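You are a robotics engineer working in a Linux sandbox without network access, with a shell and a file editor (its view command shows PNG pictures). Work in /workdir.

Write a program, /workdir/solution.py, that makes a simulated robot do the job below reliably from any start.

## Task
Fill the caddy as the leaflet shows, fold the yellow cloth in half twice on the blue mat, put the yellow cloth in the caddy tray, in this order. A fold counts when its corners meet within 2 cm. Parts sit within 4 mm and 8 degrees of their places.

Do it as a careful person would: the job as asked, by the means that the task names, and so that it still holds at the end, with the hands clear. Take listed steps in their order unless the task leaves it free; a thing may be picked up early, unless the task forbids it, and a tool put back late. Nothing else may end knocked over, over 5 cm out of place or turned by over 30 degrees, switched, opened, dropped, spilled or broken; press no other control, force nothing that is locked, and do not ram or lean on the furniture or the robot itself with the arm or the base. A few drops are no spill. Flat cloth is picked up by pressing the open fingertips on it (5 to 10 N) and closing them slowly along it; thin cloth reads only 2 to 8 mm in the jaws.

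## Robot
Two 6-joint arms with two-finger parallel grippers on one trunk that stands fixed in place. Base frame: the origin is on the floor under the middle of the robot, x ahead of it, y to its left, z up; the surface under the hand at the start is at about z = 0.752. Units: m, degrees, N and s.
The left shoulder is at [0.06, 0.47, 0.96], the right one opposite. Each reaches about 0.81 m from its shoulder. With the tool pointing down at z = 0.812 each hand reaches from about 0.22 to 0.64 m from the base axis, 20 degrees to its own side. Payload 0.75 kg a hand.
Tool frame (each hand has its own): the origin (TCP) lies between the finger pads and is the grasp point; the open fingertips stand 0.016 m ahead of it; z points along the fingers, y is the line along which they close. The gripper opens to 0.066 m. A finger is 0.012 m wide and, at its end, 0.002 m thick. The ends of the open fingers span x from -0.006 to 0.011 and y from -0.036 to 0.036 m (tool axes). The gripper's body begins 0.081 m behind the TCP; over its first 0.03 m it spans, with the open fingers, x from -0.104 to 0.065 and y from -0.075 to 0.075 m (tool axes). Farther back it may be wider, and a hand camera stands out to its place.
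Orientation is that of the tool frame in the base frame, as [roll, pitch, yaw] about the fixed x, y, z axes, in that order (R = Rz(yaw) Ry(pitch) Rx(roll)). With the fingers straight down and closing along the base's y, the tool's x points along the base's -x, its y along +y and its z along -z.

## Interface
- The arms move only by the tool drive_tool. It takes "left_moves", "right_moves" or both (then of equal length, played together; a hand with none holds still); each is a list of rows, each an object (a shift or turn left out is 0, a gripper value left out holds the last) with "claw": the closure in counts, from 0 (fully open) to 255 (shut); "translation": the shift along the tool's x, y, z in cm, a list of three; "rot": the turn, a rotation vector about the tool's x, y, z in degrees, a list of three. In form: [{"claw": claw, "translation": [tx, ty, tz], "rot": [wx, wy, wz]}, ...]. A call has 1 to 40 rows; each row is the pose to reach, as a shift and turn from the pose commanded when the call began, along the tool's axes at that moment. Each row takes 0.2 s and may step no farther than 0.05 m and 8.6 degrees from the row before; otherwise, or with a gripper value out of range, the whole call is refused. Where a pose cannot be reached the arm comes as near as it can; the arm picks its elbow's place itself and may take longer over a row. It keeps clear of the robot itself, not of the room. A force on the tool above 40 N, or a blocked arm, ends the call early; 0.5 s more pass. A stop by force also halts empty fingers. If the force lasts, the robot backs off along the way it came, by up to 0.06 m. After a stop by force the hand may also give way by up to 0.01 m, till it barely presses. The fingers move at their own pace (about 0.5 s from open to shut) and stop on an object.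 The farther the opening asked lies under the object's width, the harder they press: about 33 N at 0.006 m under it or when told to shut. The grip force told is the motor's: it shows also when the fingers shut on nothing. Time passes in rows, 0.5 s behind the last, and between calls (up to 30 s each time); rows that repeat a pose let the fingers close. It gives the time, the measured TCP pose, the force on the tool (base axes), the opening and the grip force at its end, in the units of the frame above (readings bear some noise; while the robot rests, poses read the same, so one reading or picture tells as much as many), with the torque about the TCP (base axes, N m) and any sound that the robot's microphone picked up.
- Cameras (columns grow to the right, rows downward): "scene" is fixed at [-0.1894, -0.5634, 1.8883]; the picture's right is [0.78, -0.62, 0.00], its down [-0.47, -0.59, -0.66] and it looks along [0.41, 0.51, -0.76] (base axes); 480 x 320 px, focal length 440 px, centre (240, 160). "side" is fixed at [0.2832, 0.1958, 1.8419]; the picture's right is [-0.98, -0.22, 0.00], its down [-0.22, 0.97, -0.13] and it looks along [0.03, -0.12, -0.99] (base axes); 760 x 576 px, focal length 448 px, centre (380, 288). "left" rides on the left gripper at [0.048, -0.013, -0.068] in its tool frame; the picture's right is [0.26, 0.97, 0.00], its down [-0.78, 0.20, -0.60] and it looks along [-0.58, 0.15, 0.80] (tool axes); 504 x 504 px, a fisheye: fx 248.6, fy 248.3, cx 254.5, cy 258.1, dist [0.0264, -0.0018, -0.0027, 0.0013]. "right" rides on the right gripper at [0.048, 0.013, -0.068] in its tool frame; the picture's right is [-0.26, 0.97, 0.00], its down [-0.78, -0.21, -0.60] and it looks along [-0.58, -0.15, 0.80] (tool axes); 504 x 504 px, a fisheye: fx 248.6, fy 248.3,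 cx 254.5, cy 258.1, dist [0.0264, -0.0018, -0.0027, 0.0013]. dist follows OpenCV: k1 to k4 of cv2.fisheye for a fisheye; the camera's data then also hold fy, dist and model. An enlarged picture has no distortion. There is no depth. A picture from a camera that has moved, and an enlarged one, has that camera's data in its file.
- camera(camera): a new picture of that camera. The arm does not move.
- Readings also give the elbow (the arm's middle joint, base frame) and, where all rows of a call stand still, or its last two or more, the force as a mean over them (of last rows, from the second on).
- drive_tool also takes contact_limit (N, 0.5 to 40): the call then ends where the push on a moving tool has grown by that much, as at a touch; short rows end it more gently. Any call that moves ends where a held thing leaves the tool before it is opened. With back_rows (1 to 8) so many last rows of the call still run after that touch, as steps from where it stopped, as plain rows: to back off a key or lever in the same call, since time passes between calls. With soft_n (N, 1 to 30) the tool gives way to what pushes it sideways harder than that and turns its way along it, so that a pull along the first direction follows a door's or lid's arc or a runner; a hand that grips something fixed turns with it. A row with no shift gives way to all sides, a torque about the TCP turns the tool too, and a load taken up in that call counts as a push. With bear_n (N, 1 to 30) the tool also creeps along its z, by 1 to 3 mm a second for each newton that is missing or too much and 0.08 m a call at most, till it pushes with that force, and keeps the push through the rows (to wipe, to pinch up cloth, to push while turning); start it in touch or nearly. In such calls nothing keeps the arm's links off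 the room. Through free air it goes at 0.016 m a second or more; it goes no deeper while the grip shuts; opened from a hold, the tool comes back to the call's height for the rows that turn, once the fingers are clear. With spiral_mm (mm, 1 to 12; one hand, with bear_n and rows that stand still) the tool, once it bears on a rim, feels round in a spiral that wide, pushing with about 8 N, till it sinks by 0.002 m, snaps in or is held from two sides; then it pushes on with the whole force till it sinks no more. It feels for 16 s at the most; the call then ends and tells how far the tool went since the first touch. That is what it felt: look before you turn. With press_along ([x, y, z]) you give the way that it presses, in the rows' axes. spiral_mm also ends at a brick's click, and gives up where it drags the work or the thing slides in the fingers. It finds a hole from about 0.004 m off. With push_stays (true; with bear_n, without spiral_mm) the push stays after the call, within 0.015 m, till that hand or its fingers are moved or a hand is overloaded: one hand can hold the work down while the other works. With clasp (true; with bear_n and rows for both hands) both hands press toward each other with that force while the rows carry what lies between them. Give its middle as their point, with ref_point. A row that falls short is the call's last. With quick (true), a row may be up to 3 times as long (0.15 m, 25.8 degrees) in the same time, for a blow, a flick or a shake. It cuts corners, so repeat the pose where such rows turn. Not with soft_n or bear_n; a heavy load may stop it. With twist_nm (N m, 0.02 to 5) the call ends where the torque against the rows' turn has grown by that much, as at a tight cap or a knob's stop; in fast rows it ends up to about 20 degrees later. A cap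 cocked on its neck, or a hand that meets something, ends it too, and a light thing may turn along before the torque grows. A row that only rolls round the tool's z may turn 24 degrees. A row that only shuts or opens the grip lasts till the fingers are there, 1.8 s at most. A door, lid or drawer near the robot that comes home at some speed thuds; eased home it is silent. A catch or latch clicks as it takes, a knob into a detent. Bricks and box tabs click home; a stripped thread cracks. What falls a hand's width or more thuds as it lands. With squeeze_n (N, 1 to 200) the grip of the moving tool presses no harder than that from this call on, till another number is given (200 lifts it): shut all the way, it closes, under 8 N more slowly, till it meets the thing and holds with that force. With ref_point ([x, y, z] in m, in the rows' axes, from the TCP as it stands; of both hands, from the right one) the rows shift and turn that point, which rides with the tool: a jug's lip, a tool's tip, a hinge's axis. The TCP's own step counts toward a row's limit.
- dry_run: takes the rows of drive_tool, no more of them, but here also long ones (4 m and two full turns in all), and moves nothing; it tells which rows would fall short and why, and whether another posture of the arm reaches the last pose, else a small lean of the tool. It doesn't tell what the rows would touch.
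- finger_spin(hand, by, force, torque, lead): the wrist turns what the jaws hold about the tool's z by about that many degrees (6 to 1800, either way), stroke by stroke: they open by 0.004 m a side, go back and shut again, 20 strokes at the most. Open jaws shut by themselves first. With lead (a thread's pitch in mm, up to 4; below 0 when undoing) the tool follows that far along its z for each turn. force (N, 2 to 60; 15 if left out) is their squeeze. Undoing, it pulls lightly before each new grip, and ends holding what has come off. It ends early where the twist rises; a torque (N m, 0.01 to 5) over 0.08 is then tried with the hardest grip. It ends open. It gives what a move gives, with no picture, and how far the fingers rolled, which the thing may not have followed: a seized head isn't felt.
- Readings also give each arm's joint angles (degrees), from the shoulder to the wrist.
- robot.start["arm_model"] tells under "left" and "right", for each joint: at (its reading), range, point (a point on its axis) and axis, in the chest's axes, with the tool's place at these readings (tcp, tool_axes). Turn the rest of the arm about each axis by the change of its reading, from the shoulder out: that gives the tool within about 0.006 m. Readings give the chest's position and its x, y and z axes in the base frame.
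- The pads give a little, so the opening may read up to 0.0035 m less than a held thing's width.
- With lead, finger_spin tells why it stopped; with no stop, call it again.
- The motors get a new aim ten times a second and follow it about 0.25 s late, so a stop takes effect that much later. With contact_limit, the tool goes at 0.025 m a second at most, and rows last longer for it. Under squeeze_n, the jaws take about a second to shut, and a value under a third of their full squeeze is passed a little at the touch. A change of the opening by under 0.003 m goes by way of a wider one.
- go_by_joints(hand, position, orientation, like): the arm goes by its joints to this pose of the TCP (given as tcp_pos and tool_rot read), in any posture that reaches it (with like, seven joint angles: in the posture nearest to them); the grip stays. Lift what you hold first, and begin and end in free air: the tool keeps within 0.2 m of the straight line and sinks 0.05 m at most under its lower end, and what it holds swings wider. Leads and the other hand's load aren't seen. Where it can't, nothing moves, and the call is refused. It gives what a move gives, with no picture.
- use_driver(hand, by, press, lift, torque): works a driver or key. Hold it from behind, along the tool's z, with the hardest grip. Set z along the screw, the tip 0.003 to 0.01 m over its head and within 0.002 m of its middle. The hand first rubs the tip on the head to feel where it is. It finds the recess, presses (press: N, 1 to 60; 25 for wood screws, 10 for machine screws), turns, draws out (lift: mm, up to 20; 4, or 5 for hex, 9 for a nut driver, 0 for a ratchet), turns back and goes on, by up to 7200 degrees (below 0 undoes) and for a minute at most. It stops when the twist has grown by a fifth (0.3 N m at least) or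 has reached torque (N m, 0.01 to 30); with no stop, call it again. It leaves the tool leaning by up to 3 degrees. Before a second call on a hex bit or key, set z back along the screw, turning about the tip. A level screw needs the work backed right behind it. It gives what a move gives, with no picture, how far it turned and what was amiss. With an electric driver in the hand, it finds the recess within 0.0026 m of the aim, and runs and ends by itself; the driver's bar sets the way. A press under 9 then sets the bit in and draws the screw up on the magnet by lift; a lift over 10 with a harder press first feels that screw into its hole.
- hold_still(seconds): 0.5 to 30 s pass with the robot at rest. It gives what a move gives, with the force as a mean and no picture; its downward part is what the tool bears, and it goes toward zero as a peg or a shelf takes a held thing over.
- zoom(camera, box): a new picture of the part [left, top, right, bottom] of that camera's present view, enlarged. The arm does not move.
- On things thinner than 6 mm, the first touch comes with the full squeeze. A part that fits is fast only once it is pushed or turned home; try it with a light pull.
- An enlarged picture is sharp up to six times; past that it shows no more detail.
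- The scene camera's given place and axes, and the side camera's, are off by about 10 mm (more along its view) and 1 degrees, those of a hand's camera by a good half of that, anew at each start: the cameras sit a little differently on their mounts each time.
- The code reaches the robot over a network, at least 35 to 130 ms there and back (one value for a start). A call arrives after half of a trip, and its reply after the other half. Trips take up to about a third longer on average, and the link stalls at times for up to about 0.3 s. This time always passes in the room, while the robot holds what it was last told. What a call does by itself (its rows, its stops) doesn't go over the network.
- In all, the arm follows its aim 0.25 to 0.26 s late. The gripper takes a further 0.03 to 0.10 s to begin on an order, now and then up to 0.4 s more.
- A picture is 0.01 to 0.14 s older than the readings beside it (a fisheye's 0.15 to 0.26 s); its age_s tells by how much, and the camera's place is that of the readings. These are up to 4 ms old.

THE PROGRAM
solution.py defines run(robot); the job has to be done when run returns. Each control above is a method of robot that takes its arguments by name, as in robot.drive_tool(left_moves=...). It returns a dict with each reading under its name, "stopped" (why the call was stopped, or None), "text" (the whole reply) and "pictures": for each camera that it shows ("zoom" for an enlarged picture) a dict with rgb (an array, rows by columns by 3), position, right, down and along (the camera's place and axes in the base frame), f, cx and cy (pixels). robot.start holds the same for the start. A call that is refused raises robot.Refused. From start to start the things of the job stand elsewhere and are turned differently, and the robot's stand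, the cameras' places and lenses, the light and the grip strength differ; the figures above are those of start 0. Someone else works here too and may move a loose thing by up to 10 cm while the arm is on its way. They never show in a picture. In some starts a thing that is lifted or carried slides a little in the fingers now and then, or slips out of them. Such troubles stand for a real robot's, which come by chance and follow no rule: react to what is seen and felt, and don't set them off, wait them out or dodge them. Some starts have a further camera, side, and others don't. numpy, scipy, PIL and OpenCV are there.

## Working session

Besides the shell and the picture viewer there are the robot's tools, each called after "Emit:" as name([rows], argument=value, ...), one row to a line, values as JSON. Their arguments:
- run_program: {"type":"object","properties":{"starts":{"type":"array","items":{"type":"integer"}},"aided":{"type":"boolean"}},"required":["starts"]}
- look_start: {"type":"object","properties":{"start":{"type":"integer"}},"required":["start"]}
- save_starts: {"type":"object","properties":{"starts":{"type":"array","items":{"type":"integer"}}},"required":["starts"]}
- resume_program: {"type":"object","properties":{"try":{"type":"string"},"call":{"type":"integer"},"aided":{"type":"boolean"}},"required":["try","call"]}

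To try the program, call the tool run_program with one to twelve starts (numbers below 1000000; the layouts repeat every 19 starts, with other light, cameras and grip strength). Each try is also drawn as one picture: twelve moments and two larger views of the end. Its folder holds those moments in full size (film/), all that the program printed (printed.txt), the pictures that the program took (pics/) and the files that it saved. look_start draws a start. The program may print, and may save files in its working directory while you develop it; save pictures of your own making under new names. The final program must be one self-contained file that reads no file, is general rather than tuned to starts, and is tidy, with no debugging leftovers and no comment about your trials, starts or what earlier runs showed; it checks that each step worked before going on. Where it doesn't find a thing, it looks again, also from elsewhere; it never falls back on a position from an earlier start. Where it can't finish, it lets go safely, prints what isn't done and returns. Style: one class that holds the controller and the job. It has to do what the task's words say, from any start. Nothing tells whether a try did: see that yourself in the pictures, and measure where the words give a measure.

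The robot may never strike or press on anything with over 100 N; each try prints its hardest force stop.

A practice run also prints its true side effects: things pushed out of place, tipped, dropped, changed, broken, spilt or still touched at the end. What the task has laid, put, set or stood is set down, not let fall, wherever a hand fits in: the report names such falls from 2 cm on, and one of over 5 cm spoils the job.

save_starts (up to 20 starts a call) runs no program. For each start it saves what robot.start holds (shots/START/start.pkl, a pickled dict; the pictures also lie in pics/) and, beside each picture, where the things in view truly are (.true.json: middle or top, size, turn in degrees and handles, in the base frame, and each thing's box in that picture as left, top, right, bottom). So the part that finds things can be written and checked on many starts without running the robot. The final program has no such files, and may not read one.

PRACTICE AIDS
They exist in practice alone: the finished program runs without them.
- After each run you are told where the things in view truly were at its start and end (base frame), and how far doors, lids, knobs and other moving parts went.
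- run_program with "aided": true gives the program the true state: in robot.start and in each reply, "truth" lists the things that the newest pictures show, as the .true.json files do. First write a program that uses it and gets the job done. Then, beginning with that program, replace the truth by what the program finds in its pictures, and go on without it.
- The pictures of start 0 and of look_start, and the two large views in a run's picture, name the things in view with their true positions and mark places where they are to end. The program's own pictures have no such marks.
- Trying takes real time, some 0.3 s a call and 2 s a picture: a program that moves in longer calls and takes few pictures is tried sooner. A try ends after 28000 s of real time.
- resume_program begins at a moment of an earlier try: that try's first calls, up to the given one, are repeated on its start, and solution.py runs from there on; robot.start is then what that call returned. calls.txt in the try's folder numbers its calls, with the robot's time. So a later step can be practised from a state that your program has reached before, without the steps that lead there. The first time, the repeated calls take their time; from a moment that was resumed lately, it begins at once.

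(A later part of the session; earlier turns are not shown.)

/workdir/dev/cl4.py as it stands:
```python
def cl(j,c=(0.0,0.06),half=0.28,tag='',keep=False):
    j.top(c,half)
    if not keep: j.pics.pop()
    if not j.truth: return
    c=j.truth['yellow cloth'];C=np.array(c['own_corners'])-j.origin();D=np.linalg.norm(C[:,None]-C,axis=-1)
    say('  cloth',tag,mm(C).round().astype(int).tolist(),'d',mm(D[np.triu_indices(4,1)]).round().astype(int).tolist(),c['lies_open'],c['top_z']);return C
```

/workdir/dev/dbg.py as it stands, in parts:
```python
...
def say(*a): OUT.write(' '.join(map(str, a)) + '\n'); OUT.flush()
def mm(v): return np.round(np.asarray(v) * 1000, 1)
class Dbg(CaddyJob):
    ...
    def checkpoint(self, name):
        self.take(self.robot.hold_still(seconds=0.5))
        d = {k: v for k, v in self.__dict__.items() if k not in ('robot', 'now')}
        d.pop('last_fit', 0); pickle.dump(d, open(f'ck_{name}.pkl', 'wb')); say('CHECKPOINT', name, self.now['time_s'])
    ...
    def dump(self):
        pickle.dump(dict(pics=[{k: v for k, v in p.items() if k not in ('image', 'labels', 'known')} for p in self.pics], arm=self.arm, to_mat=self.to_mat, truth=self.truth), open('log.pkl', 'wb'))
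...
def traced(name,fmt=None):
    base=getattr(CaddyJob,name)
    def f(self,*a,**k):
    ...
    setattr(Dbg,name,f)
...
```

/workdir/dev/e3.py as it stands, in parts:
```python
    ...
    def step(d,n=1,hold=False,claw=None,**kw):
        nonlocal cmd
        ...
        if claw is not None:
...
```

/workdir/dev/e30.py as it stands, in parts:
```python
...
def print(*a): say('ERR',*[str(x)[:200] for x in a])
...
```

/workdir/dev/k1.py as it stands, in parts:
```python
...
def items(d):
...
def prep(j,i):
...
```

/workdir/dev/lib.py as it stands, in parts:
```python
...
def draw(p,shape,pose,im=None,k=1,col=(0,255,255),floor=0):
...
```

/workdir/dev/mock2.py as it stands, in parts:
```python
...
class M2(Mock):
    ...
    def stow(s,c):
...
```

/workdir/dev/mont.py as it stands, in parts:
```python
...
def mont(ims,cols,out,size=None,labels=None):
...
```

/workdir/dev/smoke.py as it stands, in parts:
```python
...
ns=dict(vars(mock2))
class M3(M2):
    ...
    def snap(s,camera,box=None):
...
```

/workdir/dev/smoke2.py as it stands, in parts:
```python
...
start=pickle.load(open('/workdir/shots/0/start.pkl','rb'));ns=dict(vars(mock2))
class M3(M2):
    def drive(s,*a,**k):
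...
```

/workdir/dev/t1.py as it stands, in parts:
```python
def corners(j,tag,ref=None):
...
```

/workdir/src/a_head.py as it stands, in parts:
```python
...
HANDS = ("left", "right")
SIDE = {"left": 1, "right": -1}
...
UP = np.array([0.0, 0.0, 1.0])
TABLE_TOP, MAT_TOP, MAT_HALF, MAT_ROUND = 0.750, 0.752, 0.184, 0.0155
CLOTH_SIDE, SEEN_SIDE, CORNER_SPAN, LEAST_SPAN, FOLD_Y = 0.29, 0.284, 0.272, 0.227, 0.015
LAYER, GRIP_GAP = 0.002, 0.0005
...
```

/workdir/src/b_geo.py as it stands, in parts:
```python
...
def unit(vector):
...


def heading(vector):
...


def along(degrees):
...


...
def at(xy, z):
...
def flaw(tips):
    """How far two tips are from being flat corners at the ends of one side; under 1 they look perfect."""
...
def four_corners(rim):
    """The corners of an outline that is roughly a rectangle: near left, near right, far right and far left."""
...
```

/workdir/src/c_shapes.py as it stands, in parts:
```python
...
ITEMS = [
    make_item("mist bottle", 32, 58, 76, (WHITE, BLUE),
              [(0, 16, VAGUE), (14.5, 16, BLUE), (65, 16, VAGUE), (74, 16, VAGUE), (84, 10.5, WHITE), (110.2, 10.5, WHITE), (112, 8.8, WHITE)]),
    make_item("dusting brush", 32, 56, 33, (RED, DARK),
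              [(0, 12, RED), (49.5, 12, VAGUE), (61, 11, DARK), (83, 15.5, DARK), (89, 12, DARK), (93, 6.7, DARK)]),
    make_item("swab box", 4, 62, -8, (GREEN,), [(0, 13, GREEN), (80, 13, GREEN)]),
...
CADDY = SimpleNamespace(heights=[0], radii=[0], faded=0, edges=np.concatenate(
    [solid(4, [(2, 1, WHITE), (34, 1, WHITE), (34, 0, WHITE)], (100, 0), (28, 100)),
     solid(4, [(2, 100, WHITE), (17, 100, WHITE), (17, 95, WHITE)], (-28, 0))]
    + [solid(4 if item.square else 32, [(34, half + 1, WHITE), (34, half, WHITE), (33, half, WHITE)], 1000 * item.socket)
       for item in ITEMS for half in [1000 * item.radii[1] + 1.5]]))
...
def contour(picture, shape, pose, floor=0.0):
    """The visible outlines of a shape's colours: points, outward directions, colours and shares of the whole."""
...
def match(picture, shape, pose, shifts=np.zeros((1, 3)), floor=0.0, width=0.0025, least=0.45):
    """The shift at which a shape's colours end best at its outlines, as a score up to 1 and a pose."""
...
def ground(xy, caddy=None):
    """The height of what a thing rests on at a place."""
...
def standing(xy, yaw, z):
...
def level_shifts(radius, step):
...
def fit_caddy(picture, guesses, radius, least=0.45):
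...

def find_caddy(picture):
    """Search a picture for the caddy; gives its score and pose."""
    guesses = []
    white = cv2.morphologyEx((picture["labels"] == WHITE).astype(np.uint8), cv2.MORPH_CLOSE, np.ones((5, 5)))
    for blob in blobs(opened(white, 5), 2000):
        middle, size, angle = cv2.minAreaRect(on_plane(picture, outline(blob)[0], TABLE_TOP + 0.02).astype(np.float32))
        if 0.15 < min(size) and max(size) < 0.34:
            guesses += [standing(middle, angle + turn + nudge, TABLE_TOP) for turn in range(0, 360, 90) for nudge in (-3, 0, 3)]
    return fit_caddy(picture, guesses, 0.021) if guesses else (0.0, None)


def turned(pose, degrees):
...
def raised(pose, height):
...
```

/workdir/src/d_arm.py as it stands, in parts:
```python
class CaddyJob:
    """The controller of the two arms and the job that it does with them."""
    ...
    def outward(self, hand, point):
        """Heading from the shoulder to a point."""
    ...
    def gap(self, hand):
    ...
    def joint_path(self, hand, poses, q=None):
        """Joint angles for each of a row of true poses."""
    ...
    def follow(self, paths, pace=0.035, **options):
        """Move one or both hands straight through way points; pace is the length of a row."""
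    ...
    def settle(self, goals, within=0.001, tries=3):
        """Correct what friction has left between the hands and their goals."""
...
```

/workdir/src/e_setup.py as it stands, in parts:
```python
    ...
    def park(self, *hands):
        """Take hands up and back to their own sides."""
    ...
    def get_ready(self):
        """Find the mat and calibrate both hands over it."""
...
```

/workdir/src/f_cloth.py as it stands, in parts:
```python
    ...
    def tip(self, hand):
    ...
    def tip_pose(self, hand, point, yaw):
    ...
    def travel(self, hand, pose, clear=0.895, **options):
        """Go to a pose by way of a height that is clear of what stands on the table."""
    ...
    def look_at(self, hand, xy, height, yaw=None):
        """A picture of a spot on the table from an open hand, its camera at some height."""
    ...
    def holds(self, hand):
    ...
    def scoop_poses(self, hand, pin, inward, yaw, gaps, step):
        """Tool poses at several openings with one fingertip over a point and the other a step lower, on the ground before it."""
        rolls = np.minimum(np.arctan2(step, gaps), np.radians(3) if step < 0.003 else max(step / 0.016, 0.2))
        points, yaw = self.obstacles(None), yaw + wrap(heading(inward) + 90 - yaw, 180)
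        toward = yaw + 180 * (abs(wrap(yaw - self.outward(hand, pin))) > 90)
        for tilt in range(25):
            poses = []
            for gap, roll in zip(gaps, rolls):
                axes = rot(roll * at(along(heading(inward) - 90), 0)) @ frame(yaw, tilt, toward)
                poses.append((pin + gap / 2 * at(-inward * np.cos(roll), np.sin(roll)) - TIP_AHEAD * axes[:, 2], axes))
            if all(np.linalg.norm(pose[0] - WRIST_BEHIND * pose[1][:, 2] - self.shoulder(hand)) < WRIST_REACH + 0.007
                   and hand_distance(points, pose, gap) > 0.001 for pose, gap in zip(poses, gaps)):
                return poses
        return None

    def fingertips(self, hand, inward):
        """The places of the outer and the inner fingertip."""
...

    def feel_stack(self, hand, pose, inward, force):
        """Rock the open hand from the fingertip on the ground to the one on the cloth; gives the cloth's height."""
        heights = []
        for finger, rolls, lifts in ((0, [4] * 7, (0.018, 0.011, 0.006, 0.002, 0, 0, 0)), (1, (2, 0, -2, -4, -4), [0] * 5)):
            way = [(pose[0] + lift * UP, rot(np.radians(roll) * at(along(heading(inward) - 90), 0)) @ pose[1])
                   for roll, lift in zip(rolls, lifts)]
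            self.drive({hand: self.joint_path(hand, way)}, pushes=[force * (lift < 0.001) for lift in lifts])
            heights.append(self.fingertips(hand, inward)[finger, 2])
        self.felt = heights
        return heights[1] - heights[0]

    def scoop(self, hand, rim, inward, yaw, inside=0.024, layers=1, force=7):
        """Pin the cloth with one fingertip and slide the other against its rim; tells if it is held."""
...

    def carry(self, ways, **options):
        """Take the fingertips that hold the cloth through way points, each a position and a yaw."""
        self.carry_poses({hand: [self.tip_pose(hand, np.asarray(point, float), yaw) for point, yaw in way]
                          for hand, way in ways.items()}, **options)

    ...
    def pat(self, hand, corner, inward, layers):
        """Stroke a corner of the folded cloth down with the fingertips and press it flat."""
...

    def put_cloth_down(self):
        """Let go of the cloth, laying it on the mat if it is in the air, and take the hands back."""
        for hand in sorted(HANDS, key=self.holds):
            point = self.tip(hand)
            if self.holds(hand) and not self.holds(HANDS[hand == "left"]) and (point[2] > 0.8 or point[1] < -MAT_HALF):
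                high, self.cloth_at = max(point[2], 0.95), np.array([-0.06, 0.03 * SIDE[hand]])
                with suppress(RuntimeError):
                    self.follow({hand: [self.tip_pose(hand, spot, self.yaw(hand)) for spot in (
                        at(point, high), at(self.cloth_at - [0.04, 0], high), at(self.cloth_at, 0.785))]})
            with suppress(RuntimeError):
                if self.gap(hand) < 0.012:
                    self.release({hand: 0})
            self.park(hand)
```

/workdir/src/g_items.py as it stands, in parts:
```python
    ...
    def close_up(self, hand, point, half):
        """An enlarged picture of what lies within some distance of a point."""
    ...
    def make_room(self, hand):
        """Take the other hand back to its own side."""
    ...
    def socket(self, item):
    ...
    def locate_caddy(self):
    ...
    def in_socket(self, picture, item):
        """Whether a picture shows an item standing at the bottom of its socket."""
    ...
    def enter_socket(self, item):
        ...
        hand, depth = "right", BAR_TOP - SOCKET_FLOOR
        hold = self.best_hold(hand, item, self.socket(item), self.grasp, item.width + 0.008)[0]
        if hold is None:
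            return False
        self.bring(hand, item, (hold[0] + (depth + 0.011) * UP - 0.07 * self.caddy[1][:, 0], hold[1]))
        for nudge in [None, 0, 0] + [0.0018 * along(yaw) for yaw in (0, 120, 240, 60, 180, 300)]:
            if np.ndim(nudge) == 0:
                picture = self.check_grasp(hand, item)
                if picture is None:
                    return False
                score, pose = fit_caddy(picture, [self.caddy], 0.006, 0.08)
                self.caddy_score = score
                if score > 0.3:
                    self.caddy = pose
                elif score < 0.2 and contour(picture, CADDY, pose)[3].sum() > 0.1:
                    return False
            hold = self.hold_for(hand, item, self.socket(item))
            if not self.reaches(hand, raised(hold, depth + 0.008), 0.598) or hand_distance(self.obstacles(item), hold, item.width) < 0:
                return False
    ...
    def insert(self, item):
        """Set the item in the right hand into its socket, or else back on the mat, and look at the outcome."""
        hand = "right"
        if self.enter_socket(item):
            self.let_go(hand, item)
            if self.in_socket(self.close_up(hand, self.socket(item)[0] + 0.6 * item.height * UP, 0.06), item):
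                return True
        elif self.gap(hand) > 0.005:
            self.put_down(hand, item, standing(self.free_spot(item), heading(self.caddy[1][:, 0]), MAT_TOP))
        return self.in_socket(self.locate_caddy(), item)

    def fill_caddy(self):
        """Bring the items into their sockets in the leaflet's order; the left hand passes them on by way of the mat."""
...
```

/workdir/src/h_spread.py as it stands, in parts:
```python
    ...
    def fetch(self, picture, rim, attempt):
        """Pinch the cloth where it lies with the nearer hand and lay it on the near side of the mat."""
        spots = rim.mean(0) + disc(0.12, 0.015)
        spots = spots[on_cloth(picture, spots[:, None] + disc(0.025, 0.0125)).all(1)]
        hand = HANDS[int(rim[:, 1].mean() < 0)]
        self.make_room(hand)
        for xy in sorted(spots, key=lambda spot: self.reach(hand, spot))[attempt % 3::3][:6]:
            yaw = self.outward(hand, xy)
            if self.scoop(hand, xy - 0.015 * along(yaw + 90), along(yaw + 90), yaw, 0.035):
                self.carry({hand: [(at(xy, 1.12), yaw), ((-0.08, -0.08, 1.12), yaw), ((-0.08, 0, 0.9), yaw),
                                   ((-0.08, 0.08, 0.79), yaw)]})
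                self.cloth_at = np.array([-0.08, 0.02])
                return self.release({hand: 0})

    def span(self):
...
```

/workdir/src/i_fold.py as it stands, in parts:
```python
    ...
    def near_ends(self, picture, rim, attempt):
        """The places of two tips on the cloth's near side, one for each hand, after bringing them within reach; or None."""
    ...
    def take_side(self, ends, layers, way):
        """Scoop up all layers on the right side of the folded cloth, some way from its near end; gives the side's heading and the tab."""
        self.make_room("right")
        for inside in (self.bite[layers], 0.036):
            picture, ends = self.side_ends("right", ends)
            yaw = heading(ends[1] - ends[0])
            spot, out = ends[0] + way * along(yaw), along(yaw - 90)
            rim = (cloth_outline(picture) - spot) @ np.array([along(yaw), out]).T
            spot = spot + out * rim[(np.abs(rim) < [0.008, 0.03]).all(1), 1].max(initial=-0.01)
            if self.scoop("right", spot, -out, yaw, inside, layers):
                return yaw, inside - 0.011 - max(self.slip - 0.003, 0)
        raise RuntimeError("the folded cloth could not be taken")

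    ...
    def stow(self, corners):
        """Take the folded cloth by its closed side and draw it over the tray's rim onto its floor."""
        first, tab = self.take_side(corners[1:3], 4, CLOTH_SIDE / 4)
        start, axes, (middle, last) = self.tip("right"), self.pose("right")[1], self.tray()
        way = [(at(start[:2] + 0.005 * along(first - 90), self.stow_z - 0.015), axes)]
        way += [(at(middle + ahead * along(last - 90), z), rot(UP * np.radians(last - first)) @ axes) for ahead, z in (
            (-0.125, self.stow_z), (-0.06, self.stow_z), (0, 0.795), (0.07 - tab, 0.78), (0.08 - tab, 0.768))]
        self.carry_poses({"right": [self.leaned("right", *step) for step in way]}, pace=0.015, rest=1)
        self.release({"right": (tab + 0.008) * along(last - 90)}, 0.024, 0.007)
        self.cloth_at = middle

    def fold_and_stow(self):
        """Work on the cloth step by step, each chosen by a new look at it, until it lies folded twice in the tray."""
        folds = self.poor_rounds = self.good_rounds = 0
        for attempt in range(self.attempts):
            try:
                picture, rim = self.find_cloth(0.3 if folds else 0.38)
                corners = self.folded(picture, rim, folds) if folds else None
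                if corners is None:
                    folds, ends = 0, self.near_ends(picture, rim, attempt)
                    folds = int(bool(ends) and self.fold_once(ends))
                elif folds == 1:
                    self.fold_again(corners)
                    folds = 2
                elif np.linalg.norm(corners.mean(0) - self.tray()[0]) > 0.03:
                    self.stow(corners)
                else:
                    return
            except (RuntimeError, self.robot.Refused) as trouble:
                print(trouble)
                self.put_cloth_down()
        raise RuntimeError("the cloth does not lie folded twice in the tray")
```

```bash
cd /workdir && cat > dev/k2.py <<'E'
from k1 import *
j=items('runs/040_start159');ims=[]
for i in (12,13,14,21,22,30,36,37):
    p=prep(j,i);old=standing(np.array([-0.0364,-0.3088]),-0.13,TABLE_TOP)
    im=draw(p,CADDY,old,col=(0,0,255));im=draw(p,CADDY,j.caddy,im,col=(0,255,0));ims.append(im)
    print(i,[round(float(fit_caddy(p,[c],0.006,0.08)[0]),2) for c in (old,j.caddy)],[round(float(contour(p,CADDY,c)[3].sum()),2) for c in (old,j.caddy)])
mont(ims,4,'v/a.png',size=400)
E
cd /workdir && python3 dev/k2.py
```

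```text
12 [0.25, 0.92] [0.35, 0.27]
13 [0.25, 0.63] [0.32, 0.23]
14 [0.3, 0.77] [0.29, 0.22]
21 [0.37, 0.69] [0.31, 0.31]
22 [0.34, 0.59] [0.32, 0.32]
30 [0.26, 0.43] [0.27, 0.25]
36 [0.29, 0.45] [0.32, 0.28]
37 [0.44, 0.63] [0.35, 0.35]Traceback (most recent call last):
  File "/workdir/dev/k2.py", line 7, in <module>
    mont(ims,4,'v/a.png',size=400)
    ~~~~^^^^^^^^^^^^^^^^^^^^^^^^^^
  File "/workdir/dev/mont.py", line 4, in mont
    if size: ims=[cv2.resize(i,size,interpolation=cv2.INTER_AREA if i.shape[1]>size[0] else cv2.INTER_CUBIC) for i in ims]
                                                                               ~~~~^^^
TypeError: 'int' object is not subscriptable
```

View /workdir/v/a.png

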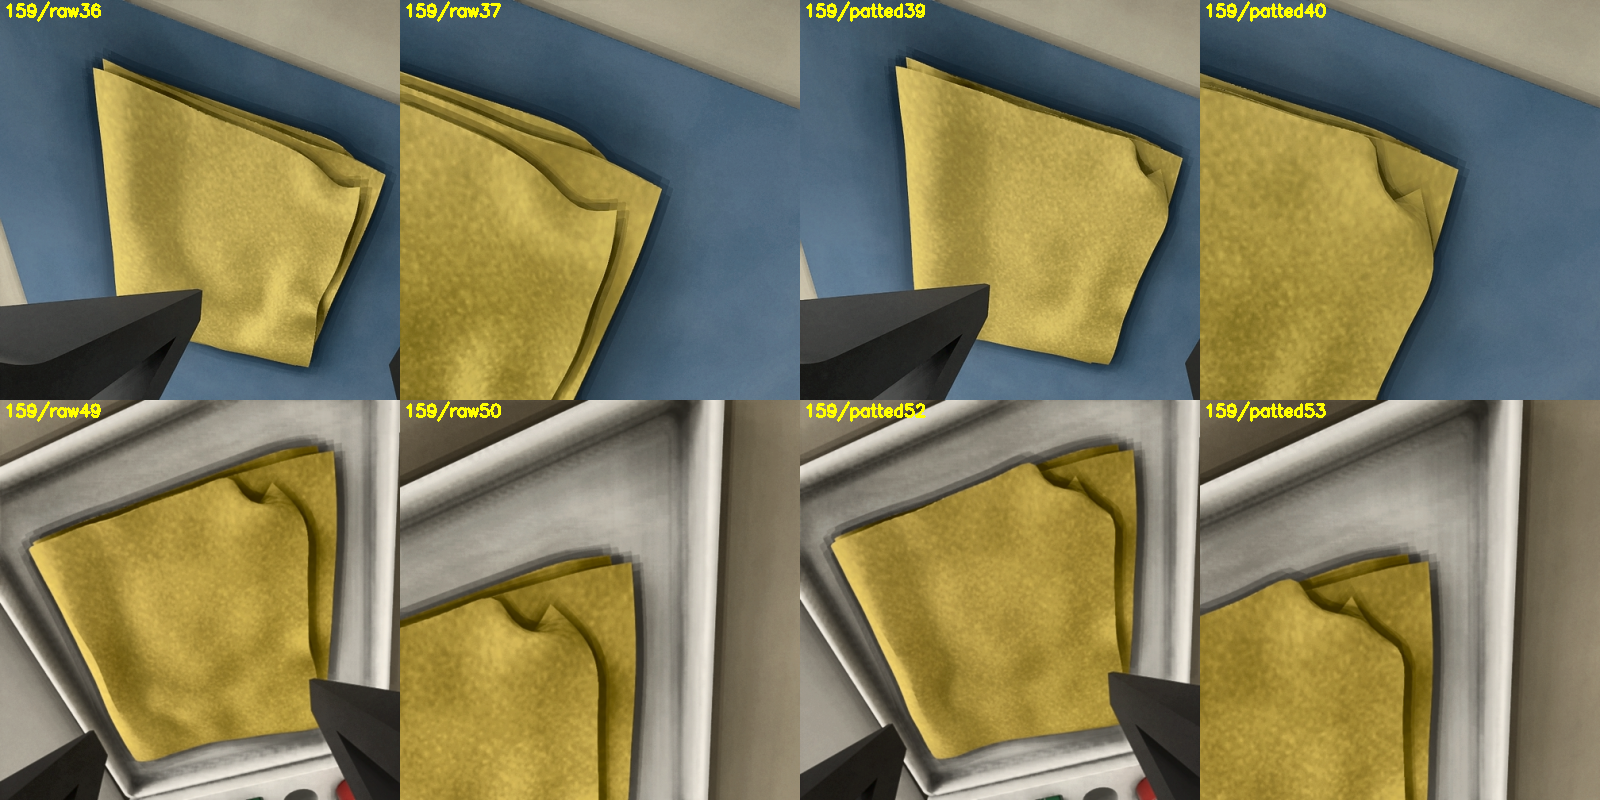

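```bash
cd /workdir && cat > dev/k3.py <<'E'
from k1 import *
import time
def elsewhere(picture, caddy):
    fits=[max(match(picture, CADDY, turned(caddy, yaw), shifts, width=0.003, least=0.08)[0] for yaw in yaws) for shifts,yaws in ((level_shifts(0.006,0.002),[0]),(level_shifts(0.1,0.005),range(-8,9,4)))]
    return fits
R=[];t=time.time()
for d in sorted(glob.glob('runs/040_*')+glob.glob('runs/039_*')[:6]):
    if not os.path.exists(d+'/items.pkl'): continue
    j=items(d);T=open(d+'/out.txt').read();row=[]
    for k,n,i in re.findall(r'(check_grasp right|in_socket) (.*) -> .* p(\d+)',T):
        p=prep(j,int(i));c=j.caddy
        if d.endswith('159') : c=standing(np.array([-0.0364,-0.3088]),-0.13,TABLE_TOP)
        a,b=elsewhere(p,c);row.append((b-a,a,k[0],n[0],int(i)))
    row.sort(reverse=True);print(d[-3:],len(row),' '.join('%s%s%d:%.2f+%.2f'%(k,n,i,a,e) for e,a,k,n,i in (row if d.endswith('159') else row[:4])),'min %.2f'%min(r[1] for r in row),flush=True)
print(time.time()-t)
E
timeout 560 python3 dev/k3.py
```

```text
134 21 cd50:0.16+0.49 cd45:0.12+0.44 cd56:0.47+0.11 id57:0.65+0.08 min 0.00
140 15 cd44:0.24+0.07 cm12:0.51+0.04 cd45:0.33+0.01 cm13:0.66+-0.00 min 0.24
142 16 cd48:0.48+0.01 cs30:0.36+0.01 il40:0.69+0.00 cl39:0.54+0.00 min 0.36
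145 16 cm13:0.47+-0.00 im15:0.60+-0.00 is32:0.46+-0.01 cm14:0.59+-0.01 min 0.37
151 15 id46:0.55+0.05 cd45:0.45+0.02 cd21:0.57+0.02 cd44:0.39+0.02 min 0.39
152 16 im17:0.60+0.00 is34:0.42+-0.00 cm15:0.33+-0.01 cd24:0.59+-0.01 min 0.33
153 16 cd47:0.35+0.08 cd23:0.55+0.01 il41:0.66+0.00 cs32:0.51+0.00 min 0.34
155 15 cd46:0.25+0.04 cm14:0.57+0.01 cs30:0.35+0.01 il39:0.63+0.00 min 0.25
156 15 id46:0.52+0.05 id22:0.47+0.00 cs29:0.36+0.00 cm13:0.60+-0.00 min 0.34
157 15 cd46:0.27+0.06 cd47:0.33+0.02 id48:0.54+0.00 cm15:0.62+0.00 min 0.27
158 16 id47:0.53+0.06 cs28:0.39+0.05 cd45:0.30+0.01 im14:0.60+0.00 min 0.30
159 20 cd51:0.11+0.37 im14:0.29+0.35 cm12:0.31+0.32 cm13:0.25+0.31 cd52:0.39+0.26 is32:0.25+0.24 id53:0.45+0.20 cl44:0.40+0.16 cd21:0.36+0.16 il45:0.52+0.11 id22:0.29+0.11 cs30:0.30+0.08 cs29:0.32+0.07 is37:0.41+0.05 cs36:0.36+0.02 cd20:0.34+0.01 cs31:0.00+0.00 cs35:0.27+-0.01 cl43:0.53+-0.02 cs28:0.41+-0.02 min 0.00
161 15 id23:0.48+0.16 cd22:0.57+0.16 id47:0.52+0.05 cd45:0.37+-0.02 min 0.37
162 16 cm13:0.30+0.01 il41:0.64+0.00 cd22:0.56+-0.00 is33:0.45+-0.00 min 0.30
163 15 cd43:0.36+0.08 id44:0.50+0.04 il39:0.61+0.00 cs30:0.38+0.00 min 0.28
164 15 id48:0.53+0.06 is31:0.45+0.04 cd46:0.36+0.03 cd47:0.41+-0.00 min 0.36
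170 16 id49:0.52+0.06 cd21:0.54+0.00 cl38:0.48+0.00 id22:0.46+0.00 min 0.34
50.73390054702759
```

```bash
cd /workdir && mkdir -p old/v5 && cp src/*.py old/v5/ && python3 - <<'E'
import re
def sub(f,a,b):
    s=open(f).read();assert a in s,(f,a[:50]);open(f,'w').write(s.replace(a,b))
f='src/f_cloth.py';s=open(f).read()
a=s.index('    def feel_stack');b=s.index('    def carry(self')
s=s[:a]+'''    def scoop(self, hand, rim, inward, yaw, inside=0.024, layers=1):
        """Pin the cloth with one fingertip and slide the other against its rim; tells if it is held."""
        gaps = np.maximum((inside + 0.01) * np.r_[np.linspace(1, 0, 9), 0, 0], GRIP_GAP)
        for slant in (0, 15, -15, 30, -30, 40, -40):
            way = along(heading(inward) + slant)
            pin = at(rim + (inward + way) / 2 * inside, ground(rim, self.caddy))
            poses = self.scoop_poses(hand, pin, way, yaw, gaps, self.step[layers])
            if poses:
                break
        else:
            return False
        above = raised(poses[0], 0.025)
        self.travel(hand, above, gap=gaps[0], rest=1)
        self.settle({hand: above}, 0.002)
        # On several layers the hand leads inward, so that the soft arm does not let the pin drag the top one.
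        force, lead, stages = (7, 0, 1) if layers == 1 else (5, 0.011, 5)
        self.drive({hand: self.joint_path(hand, [raised(poses[0], lift) for lift in (0.018, 0.011, 0.007, 0.004, 0.001, 0.001)])},
                   pushes=[0, 0, 0, 0, force / 2, force])
        self.slips = []
        for rows in np.array_split(np.arange(len(gaps)), stages):
            self.drive({hand: self.joint_path(hand, [(poses[k][0] + at(lead * way, 0.001), poses[k][1]) for k in rows])},
                       gaps[rows], force + 0.3 * (rows % 2))
            self.slip = (pin - self.fingertips(hand, way)[1])[:2] @ way
            lead = np.clip(lead + self.slip, 0, 0.025)
            self.slips.append(self.slip)
        self.follow({hand: [raised(self.pose(hand), 0.015)]}, pace=0.008, gap=GRIP_GAP, rest=1)
        return self.holds(hand)

'''+s[b:]
s=s.replace("else max(step / 0.016, 0.2))","else step / 0.026)")
s=s.replace('''    def put_cloth_down(self):''','''    def slide_top(self, hand, spot, shift, layers):
        """Press the fingertips on the folded cloth and slide its top layer over the others."""
        yaw, top = self.outward(hand, spot), ground(spot, self.caddy) + 0.001 * layers
        way = [self.tip_pose(hand, at(spot, top + height), yaw) for height in (0.03, 0.02, 0.012, 0.006, 0.002, 0, 0)]
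        self.travel(hand, way[0], gap=0.012, rest=1)
        self.drive({hand: self.joint_path(hand, way[1:])}, pushes=[0, 0, 0, 0, 2, 4])
        goal = aim = self.tip(hand)[:2] + shift
        for _ in range(3):
            self.drive({hand: self.joint_path(hand, [self.tip_pose(hand, at(xy, top), yaw) for xy in np.linspace(
                self.tip(hand)[:2], aim, 5)[1:]])}, pushes=[4] * 4)
            left = goal - self.tip(hand)[:2]
            if left @ unit(shift) < 0.002:
                break
            aim = aim + left
        self.follow({hand: [raised(self.pose(hand), 0.04)]}, pace=0.015)

    def put_cloth_down(self):''')
open(f,'w').write(s)
sub('src/i_fold.py',"return yaw, inside - 0.011 - max(self.slip - 0.003, 0)","return yaw, inside - 0.008 - self.slip")
sub('src/i_fold.py',"for inside in (self.bite[layers], 0.036):","for inside in (self.bite[layers], self.bite[layers] + 0.005):")
sub('src/i_fold.py','''                if corners is None:
                    folds, ends = 0, self.near_ends(picture, rim, attempt)
''','''                if corners is None and folds:
                    folds = 0
                    self.fetch(picture, rim, attempt)
                elif corners is None:
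                    ends = self.near_ends(picture, rim, attempt)
''')
sub('src/i_fold.py','''                print(trouble)
''','''                print(trouble)
                self.poor_rounds += 1
''')
sub('src/i_fold.py','''        first, tab = self.take_side(corners[1:3], 4, CLOTH_SIDE / 4)
''','''        self.locate_caddy()
        first, tab = self.take_side(corners[1:3], 4, CLOTH_SIDE / 4)
''')
sub('src/h_spread.py','''                self.cloth_at = np.array([-0.08, 0.02])
''','''                self.cloth_at, self.poor_rounds = np.array([-0.08, 0.02]), 2
''')
sub('src/c_shapes.py','''def find_caddy(picture):''','''def caddy_moved(picture, caddy):
    """Whether a close picture shows the caddy clearly better at another place than where it was."""
    there, elsewhere = (max(match(picture, CADDY, turned(caddy, yaw), shifts, width=0.003, least=0.08)[0] for yaw in yaws)
                        for shifts, yaws in ((level_shifts(0.006, 0.002), [0]), (level_shifts(0.1, 0.005), range(-12, 13, 4))))
    return elsewhere > there + 0.22


def find_caddy(picture):''')
sub('src/g_items.py','''                if picture is None:
                    return False
                score, pose = fit_caddy''','''                if picture is None or caddy_moved(picture, self.caddy):
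                    return False
                score, pose = fit_caddy''')
sub('src/g_items.py','''            if self.in_socket(self.close_up(hand, self.socket(item)[0] + 0.6 * item.height * UP, 0.06), item):
''','''            picture = self.close_up(hand, self.socket(item)[0] + 0.6 * item.height * UP, 0.06)
            if self.in_socket(picture, item) and not caddy_moved(picture, self.caddy):
''')
E
cat > dev/e32.py <<'E'

import re
def print(*a): say('ERR',*[str(x)[:200] for x in a])
CaddyJob.fold_sweep=0.025;CaddyJob.fold_way=0.06;CaddyJob.attempts=20;CaddyJob.stow_z=0.805;CaddyJob.bite={2:0.028,4:0.034};CaddyJob.step={1:0.002,2:0.0054,4:0.009};CaddyJob.iron=0.003;CaddyJob.profile=[(-0.125,0.105),(-0.07,0.062),(-0.025,0.022),(0,0)];CaddyJob.slip=0;CaddyJob.slips=[];CaddyJob.order=None
traced('scoop',lambda j,r,h,xy,u,*a:(r,mm(xy).round().tolist(),round(heading(u)),'tilt',int(np.degrees(np.arccos(-j.pose(h)[1][2,2]))),j.gap(h),j.now[h+'_gripper_force'],'slip',mm(j.slips).round().astype(int).tolist()))
traced('stretch',lambda j,r,*a:(int(mm(r)),int(mm(j.span()))));traced('hanging_length',lambda j,r,*a:int(mm(r)))
traced('fold_once',lambda j,r,*a:(r,[(mm(t.xy).round().astype(int).tolist(),int(t.angle)) for t in j.trailing[1]],'held',[int(t.angle) for t in j.trailing[0]],[round(float(flaw(t)),1) for t in j.trailing]))
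traced('folded',lambda j,r,*a:(r is not None,mm(j.measured[0]).round().tolist(),float(mm(j.measured[1]))))
traced('side_ends',lambda j,r,*a:mm(r[1]).round().tolist())
traced('fetch')
def rel(j,tag):
    C=cl(j,tag=tag)
    if j.order is None or C is None: return
    C=C[j.order];f=lambda v:'(%d,%d,%d)'%tuple(mm(v).round())
    if abs(C[0,1]-C[3,1])>0.15: say('REL',tag,'L',f(C[1]-C[0]),'R',f(C[2]-C[3]))
    else: say('REL',tag,*[f(c-C[0]) for c in C[1:]],'max',int(mm(np.linalg.norm(C[:,None]-C,axis=-1).max())))
    return C
def after(name,fn):
    base=getattr(Dbg,name)
    def f(j,*a,**k):
        r=base(j,*a,**k);fn(j,tag=name);return r
    setattr(Dbg,name,f)
for n in('draw_out','spread','fold_once','put_cloth_down'): after(n,cl)
for n in('fold_again','stow','take_side'): after(n,rel)
_lo=Dbg.lay_on
def lo(j,*a):
    C=cl(j,tag='_lay')
    if C is not None:
        k=np.argsort(C[:,2]);b=k[:2][np.argsort(-C[k[:2],1])];t=k[2:][np.argsort(-C[k[2:],1])];j.order=[b[0],t[0],t[1],b[1]]
    _lo(j,*a)
Dbg.lay_on=lo
def peek(j,tag):
    j.close_up('right',j.tip('right'),0.085);say('%6.1f peek %s -> 0 p%d'%(j.now['time_s'],tag,len(j.pics)-1))
_ts=Dbg.take_side
def ts(j,e,layers,w):
    r=_ts(j,e,layers,w);peek(j,'grip%d'%layers);return r
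Dbg.take_side=ts
_re=Dbg.release
def re_(j,*a,**k):
    if traceback.extract_stack()[-2].name in('fold_again','stow'): peek(j,'end');rel(j,'_held')
    _re(j,*a,**k)
Dbg.release=re_
_fo=Dbg.folded
def shots(j,hand,xy,inward,tag):
    j.make_room(hand);j.look_at(hand,xy+0.025*inward,0.18,0);j.close_up(hand,at(xy+0.025*inward,MAT_TOP),0.07);n=len(j.pics)-1;C=rel(j,tag)
    j.pics[n]['corners']=C;say('%6.1f shots %s -> 0 p%d'%(j.now['time_s'],tag,n));return C
def nudge(j,hand,xy,inward,C,top,others,layers):
    if C is None: return
    shift=(C[others].mean(0)-C[top])[:2]
    if 0.008<np.linalg.norm(shift)<0.05: j.slide_top(hand,C[top,:2]+j.inset*inward,shift,layers);shots(j,hand,xy,inward,'slid%d'%layers)
def fo(j,p,rim,folds):
    r=_fo(j,p,rim,folds);h=p['camera'];K=four_corners(rim);j.close_up(h,at(rim.mean(0),MAT_TOP),0.2/folds+0.01)
    if r is None: return r
    if folds==1:
        for k,hand in enumerate(HANDS):
            u=along(-45*SIDE[hand]);nudge(j,hand,K[k],u,shots(j,hand,K[k],u,'one'),1+k,[3*k],2)
    else:
        hand=HANDS[int(K[0,1]<-0.1)];u=along(-45);C=shots(j,hand,K[0],u,'raw')
        if C is not None and C[3,2]-C[0,2]>0.011: j.pat(hand,C[3,:2],u,4);C=shots(j,hand,K[0],u,'patted')
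        nudge(j,hand,K[0],u,C,3,[0,1,2],4)
    return r
Dbg.folded=fo
STARTS=[171,172,174,175,176,177,178,180,181,182,183,189]
def variants(j):
    m=re.search(r'start(\d+)',os.getcwd());n=int(m.group(1));k=STARTS.index(n) if n in STARTS else n%12
    j.bite={2:[0.022,0.027,0.032][k%3],4:[0.026,0.036][k%2]};j.step={1:0.002,2:[0.0045,0.007][k//3%2],4:[0.007,0.012][k//2%2]};j.fold_way=[0.045,0.06][k//6];j.inset=[0.025,0.04][(k+k//6)%2]
    say('VARIANT',n,os.getcwd(),'two',j.bite[2],j.step[2],j.fold_way,'four',j.bite[4],j.step[4],'inset',j.inset)
def final_look(j):
    j.locate_caddy();p=j.look_at('right',j.socket(ITEMS[2])[0][:2]-[0.03,0],0.3,0);say('FINAL',[j.in_socket(p,i) for i in ITEMS])
    say('FINAL',[j.in_socket(j.close_up('right',j.socket(i)[0]+0.6*i.height*UP,0.06),i) for i in ITEMS])
def experiment(j):
    if not j.placed:
        j.get_ready();j.fill_caddy();final_look(j);j.park(*HANDS);j.checkpoint('filled');j.dump();os.rename('log.pkl','items.pkl');del j.pics[:]
    variants(j);cl(j,tag='start');j.fold_and_stow();j.park(*HANDS);rel(j,'end');j.fold_and_stow();rel(j,'end')
_fc=Dbg.find_cloth
def fc(j,*a):
    j.t0=getattr(j,'t0',j.now['time_s'])
    if j.now['time_s']-j.t0>560 and not (a and a[0]<0.35): raise TimeoutError
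    return _fc(j,*a)
Dbg.find_cloth=fc
E
cat dev/mock2.py; cat dev/smoke.py; cat dev/smoke2.py; cat dev/build.sh
```

```text
from mock import *
CaddyJob.fold_sweep=0.03;CaddyJob.fold_way=0.064;CaddyJob.stow_z=0.805;CaddyJob.attempts=6;CaddyJob.bite={2:0.028,4:0.034};CaddyJob.hover=0.0006;CaddyJob.iron=0;CaddyJob.profile=[(-0.17,0.06),(-0.11,0.04),(-0.03,0.018),(0,0)]
class M2(Mock):
    robot=SimpleNamespace(Refused=KeyError)
    def drive(s,paths,*a,**k):
        r=super().drive(paths,*a,**k);s.low('apart',hands_apart(s.pose('left'),s.pose('right')));return r
    def draw_out(s,xy,away,goal):
        super().draw_out(xy,away,goal);w=55 if goal[1]<0.05 else -30;B=goal-0.016*along(w);s.poly=B+np.array([[0,0],0.29*along(w-22),0.36*along(w),0.16*along(w+45)]) if xy[1]>0.2 or w>0 else np.array([B,B+0.29*along(-56),[0.1,0.0],[0.04,0.2]])
    def low(s,k,v):
        if v<s.worst.get(k,(9e9,))[0]: s.worst[k]=(round(float(v),3),'.'.join(dict.fromkeys(f.name for f in traceback.extract_stack()[2:-1] if f.name not in('drive','play','follow','follow_apart','carry_poses','<genexpr>'))))
    def fold_once(s,e):
        r=super().fold_once(e);s.poly=rect(-0.142,0.003 if r else 0.085,FOLD_Y-0.145,FOLD_Y+0.145,s.skew);return r
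    def fold_again(s,c):
        s.pulled=max(s.shoulder('right')[1]+0.52,-0.012);super().fold_again(c);s.poly=rect(-0.142,0.003,s.pulled-0.145,s.pulled,s.skew)
    def side_ends(s,h,e):
        if h=='left': s.poly=rect(-0.142,0.003,s.pulled-0.2,s.pulled,s.skew)
        return super().side_ends(h,e)
    def stow(s,c):
        super().stow(c);s.poly=rect(-0.1375,0.0075,-0.3825,-0.2375)
    def hanging_length(s):
        s.move("right",np.array([-0.17,-0.36,0.92]),frame(70,20),rest=2,gap=FULL_GAP);T=s.shoulder('right')[:2]+[0.31,0.44];s.poly=T+np.array([[0,0],0.07*along(30),0.3*along(65),0.3*along(80),0.07*along(115)]);return s.drop
    def trail(s,y,span,drop,end):
        CaddyJob.trail(s,y,span,drop,end);s.poly=np.array([[-0.08,y],[0.05,y-0.17],[0.05,y+0.17]]) if drop<0.25 else rect(end-0.242,end+0.05,y-0.145,y+0.145,s.skew)
    def put_cloth_down(s):
        print("  in",[f.name for f in traceback.extract_tb(sys.exc_info()[2])][:5]);super().put_cloth_down()
if __name__=='__main__':
  for shift,drop,skew in(((0,0),0.36,4),((0,0.05),0.4,-4),((-0.05,-0.05),0.3,5),((-0.05,0.05),0.39,0)):
    for what in 'fs':
      j=M2(np.array(shift));j.robot=M2.robot;j.drop=drop;j.skew=skew;j.cloth_at=np.array([0.05,0.3])
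      try:
        j.poly=np.array([[0,0.376],[0.008,0.272],[0.193,0.209],[0.197,0.414]])
        if what=='f': j.fold_and_stow()
        else: j.poor_rounds=j.good_rounds=0;j.fold_once(j.spread(*j.find_cloth(),0))
        print('ok',what,round(j.t))
      except Exception as e: print("FAIL",e,[f.name for f in traceback.extract_tb(sys.exc_info()[2])][:6])
      print(shift,{k:v for k,v in j.worst.items() if v[0]<dict(room=0.004,apart=0.02,J6=12,J7=25).get(k,0.003)})
"""exercise the debug wrappers offline: python3 dev/smoke.py cl4.py e27.py"""
import sys,os
from mock2 import *
import mock2
start=pickle.load(open('/workdir/shots/0/start.pkl','rb'))
ns=dict(vars(mock2))
class M3(M2):
    def drive(s,*a,**k):
        r=super().drive(*a,**k);s.now['time_s']=s.t;return r
    def snap(s,camera,box=None):
        if camera in HANDS: return super().snap(camera,box)
        return dict(start['pictures'][camera],camera=camera)
M3.learn_pose=lambda s,p:p.update(edge_fit=1.0)
ns['CaddyJob']=M3
src=''.join(open('/workdir/dev/'+f).read() for f in ['dbg.py']+sys.argv[1:])
j0=M3(np.zeros(2))
os.makedirs('/tmp/chk/x_start114',exist_ok=True);os.chdir('/tmp/chk/x_start114')
exec(src,ns)
j=ns['Dbg'].__new__(ns['Dbg']);j.__dict__.update(j0.__dict__);j.robot=M2.robot;j.drop=0.36;j.skew=2;j.cloth_at=np.array([0.05,0.3])
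j.fixed={k:v for k,v in start['pictures'].items() if k not in HANDS}
j.now.update(time_s=0,text='',**{h+k:0 for h in HANDS for k in('_gripper_force','_force')})
j.poly=np.array([[0,0.376],[0.008,0.272],[0.193,0.209],[0.197,0.414]])
try: ns['experiment'](j)
except TimeoutError: pass
ns['print']('x');j.dump()
sys.stdout.write(open('out.txt').read()[-2500:])
# fake robot: the real class up to its first move
import runpy
g=runpy.run_path('/workdir/solution.py')
class R:
    Refused=KeyError
    def drive_tool(s,**k): raise SystemError('first move')
r=R();r.start=start;g['run'](r);sys.stdout.write(open('out.txt').read()[-200:])
"""offline run of a resume experiment on the mock: smoke2.py t1.py e31.py"""
import sys,os
from mock2 import *
import mock2
start=pickle.load(open('/workdir/shots/0/start.pkl','rb'));ns=dict(vars(mock2))
class M3(M2):
    def drive(s,*a,**k):
        r=super().drive(*a,**k);s.now['time_s']=s.t;return r
    def snap(s,camera,box=None):
        return super().snap(camera,box) if camera in HANDS else dict(start['pictures'][camera],camera=camera)
M3.learn_pose=lambda s,p:p.update(edge_fit=1.0);ns['CaddyJob']=M3
src=''.join(open('/workdir/dev/'+f).read() for f in ['dbg.py']+sys.argv[1:]);j0=M3(np.zeros(2))
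os.makedirs('/tmp/chk/x_start114',exist_ok=True);os.chdir('/tmp/chk/x_start114');exec(src,ns)
j=ns['Dbg'].__new__(ns['Dbg']);j.__dict__.update(j0.__dict__);j.robot=M2.robot;j.skew=0;j.cloth_at=np.array([-0.07,0.0])
j.fixed={k:v for k,v in start['pictures'].items() if k not in HANDS};j.now.update(time_s=0,text='',**{h+k:0 for h in HANDS for k in('_gripper_force','_force')})
j.poly=rect(-0.148,0.0,-0.137,0.15);j.truth={'blue mat':{'top':[0,0,0]},'yellow cloth':{'own_corners':np.zeros((4,3)),'lies_open':0,'top_z':0}}
ns['experiment'](j);j.dump();print(open('out.txt').read()[-900:],j.t,j.worst)
#!/bin/bash
# usage: build.sh experiment.py ...
cd /workdir; cat $(ls src/*.py | grep -v z_run) dev/dbg.py "$@" > solution.py; mkdir -p /tmp/chk; cd /tmp/chk; python3 -c "import runpy;runpy.run_path('/workdir/solution.py');print('LOAD OK')"
python3 /workdir/dev/lint.py
```

```bash
cd /workdir && python3 - <<'E'
s=open('dev/mock2.py').read()
s=s.replace("CaddyJob.hover=0.0006;","CaddyJob.step={1:0.002,2:0.007,4:0.012};")
s=s.replace("    def stow(s,c):","    def locate_caddy(s):\n        s.make_room('right');return s.look_at('right',np.array([-0.03,-0.27]),0.38,40)\n    def stow(s,c):")
open('dev/mock2.py','w').write(s)
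s=open('dev/smoke.py').read()
s=s.replace("        if camera in HANDS: return super().snap(camera,box)\n","""        if camera in HANDS: return super().snap(camera,box)
        K=four_corners(s.poly) if np.ptp(s.poly[:,1])>0.2 else s.poly[[np.argmax(s.poly@along(135))]*4];K=K[[0,0,1,1]]+[[0,0],[0.012,0],[0,-0.011],[0.002,0.013]]
        s.truth={'blue mat':{'top':[0,0,0]},'yellow cloth':{'own_corners':np.c_[K,[0.753,0.77,0.77,0.754] if np.ptp(s.poly[:,1])>0.2 else [0.753,0.755,0.76,0.77]],'lies_open':0,'top_z':0}}
""")
s=s.replace("try: ns['experiment'](j)","if 'final_look' in ns: j.in_socket=lambda *a:True;ns['final_look'](j)\ntry: ns['experiment'](j)")
s=s.replace("[-2500:])","[-2500:]);print(j.worst)")
open('dev/smoke.py','w').write(s)
E
dev/build.sh dev/cl4.py dev/e32.py; python3 dev/mock2.py 2>&1 | cut -c1-250; python3 dev/smoke.py cl4.py e32.py 2>&1 | cut -c1-200 | grep -v "^  cloth" | tail -32; grep -c slid /tmp/chk/x_start114/out.txt
```

```text
LOAD OK
name? glob 1728
ok f 191
(0, 0) {'room': (0.002, 'stow.release')}
ok s 135
(0, 0) {}
ok f 191
(0, 0.05) {'room': (0.002, 'stow.release')}
ok s 133
(0, 0.05) {'room': (0.002, 'fold_once.lay_down.carry')}
ok f 198
(-0.05, -0.05) {'room': (0.002, 'stow.release'), 'apart': (0.011, 'fold_once.stretch.carry')}
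ok s 138
(-0.05, -0.05) {'apart': (0.011, 'fold_once.stretch.carry')}
ok f 190
(-0.05, 0.05) {'room': (0.002, 'stow.release')}
ok s 133
(-0.05, 0.05) {}
 -248, 760], [-136, -224, 770]] d [12, 13, 22, 17, 22, 26] 0 0
REL end (12,0,2) (0,-11,7) (2,13,17) max 26
 289.6 scoop right -> (True, [-106.0, -352.0], 120, 'tilt', 3, 0.002, 0, 'slip', [-2]) p53
 297.6 fetch -> None p53
 320.0 scoop right -> (True, [-92.0, -367.0], 116, 'tilt', 3, 0.002, 0, 'slip', [-2]) p55
 328.2 fetch -> None p55
 350.6 scoop right -> (True, [-106.0, -337.0], 122, 'tilt', 3, 0.002, 0, 'slip', [-2]) p57
 358.6 fetch -> None p57
 381.0 scoop right -> (True, [-106.0, -352.0], 120, 'tilt', 3, 0.002, 0, 'slip', [-2]) p59
 389.0 fetch -> None p59
 411.4 scoop right -> (True, [-92.0, -367.0], 116, 'tilt', 3, 0.002, 0, 'slip', [-2]) p61
 419.6 fetch -> None p61
 442.0 scoop right -> (True, [-106.0, -337.0], 122, 'tilt', 3, 0.002, 0, 'slip', [-2]) p63
 450.0 fetch -> None p63
 472.4 scoop right -> (True, [-106.0, -352.0], 120, 'tilt', 3, 0.002, 0, 'slip', [-2]) p65
 480.4 fetch -> None p65
 502.8 scoop right -> (True, [-92.0, -367.0], 116, 'tilt', 3, 0.002, 0, 'slip', [-2]) p67
 511.0 fetch -> None p67
 533.4 scoop right -> (True, [-106.0, -337.0], 122, 'tilt', 3, 0.002, 0, 'slip', [-2]) p69
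 541.4 fetch -> None p69
 563.8 scoop right -> (True, [-106.0, -352.0], 120, 'tilt', 3, 0.002, 0, 'slip', [-2]) p71
 571.8 fetch -> None p71
ERR x
{'step': (0.015, 'fold_and_stow.fc.find_cloth.look_at.travel'), 'turn': (2.106, 'fold_and_stow.f.fold_once.take_ends.take_tip.look_at.travel'), 'J6': (34.066, 'fold_and_stow.f.fold_once.take_ends.take
^
  File "/workdir/dev/smoke.py", line 35, in drive_tool
    def drive_tool(s,**k): raise SystemError('first move')
                           ^^^^^^^^^^^^^^^^^^^^^^^^^^^^^^^
SystemError: first move

0
```

```bash
cd /workdir && sed -i 's/\[-2500:\])/[-int(os.environ.get("N",2500)):])/' dev/smoke.py && N=99999 python3 dev/smoke.py cl4.py e32.py 2>&1 | grep "shots\|ERR\|FINAL\|peek\|Error" | cut -c1-100 | head -30
```

```text
FINAL [True, True, True, True, True]
FINAL [True, True, True, True, True]
 141.6 shots one -> 0 p22
 151.2 shots slid2 -> 0 p24
 157.2 shots one -> 0 p26
 167.6 shots slid2 -> 0 p28
 179.4 peek grip2 -> 0 p30
 192.0 peek end -> 0 p32
 203.0 shots raw -> 0 p36
 217.0 shots patted -> 0 p38
 227.4 shots slid4 -> 0 p40
 245.6 peek grip4 -> 0 p43
 250.6 peek end -> 0 p44
 257.0 shots raw -> 0 p48
 265.4 shots patted -> 0 p50
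 275.0 shots slid4 -> 0 p52
ERR x
    def drive_tool(s,**k): raise SystemError('first move')
SystemError: first move
```

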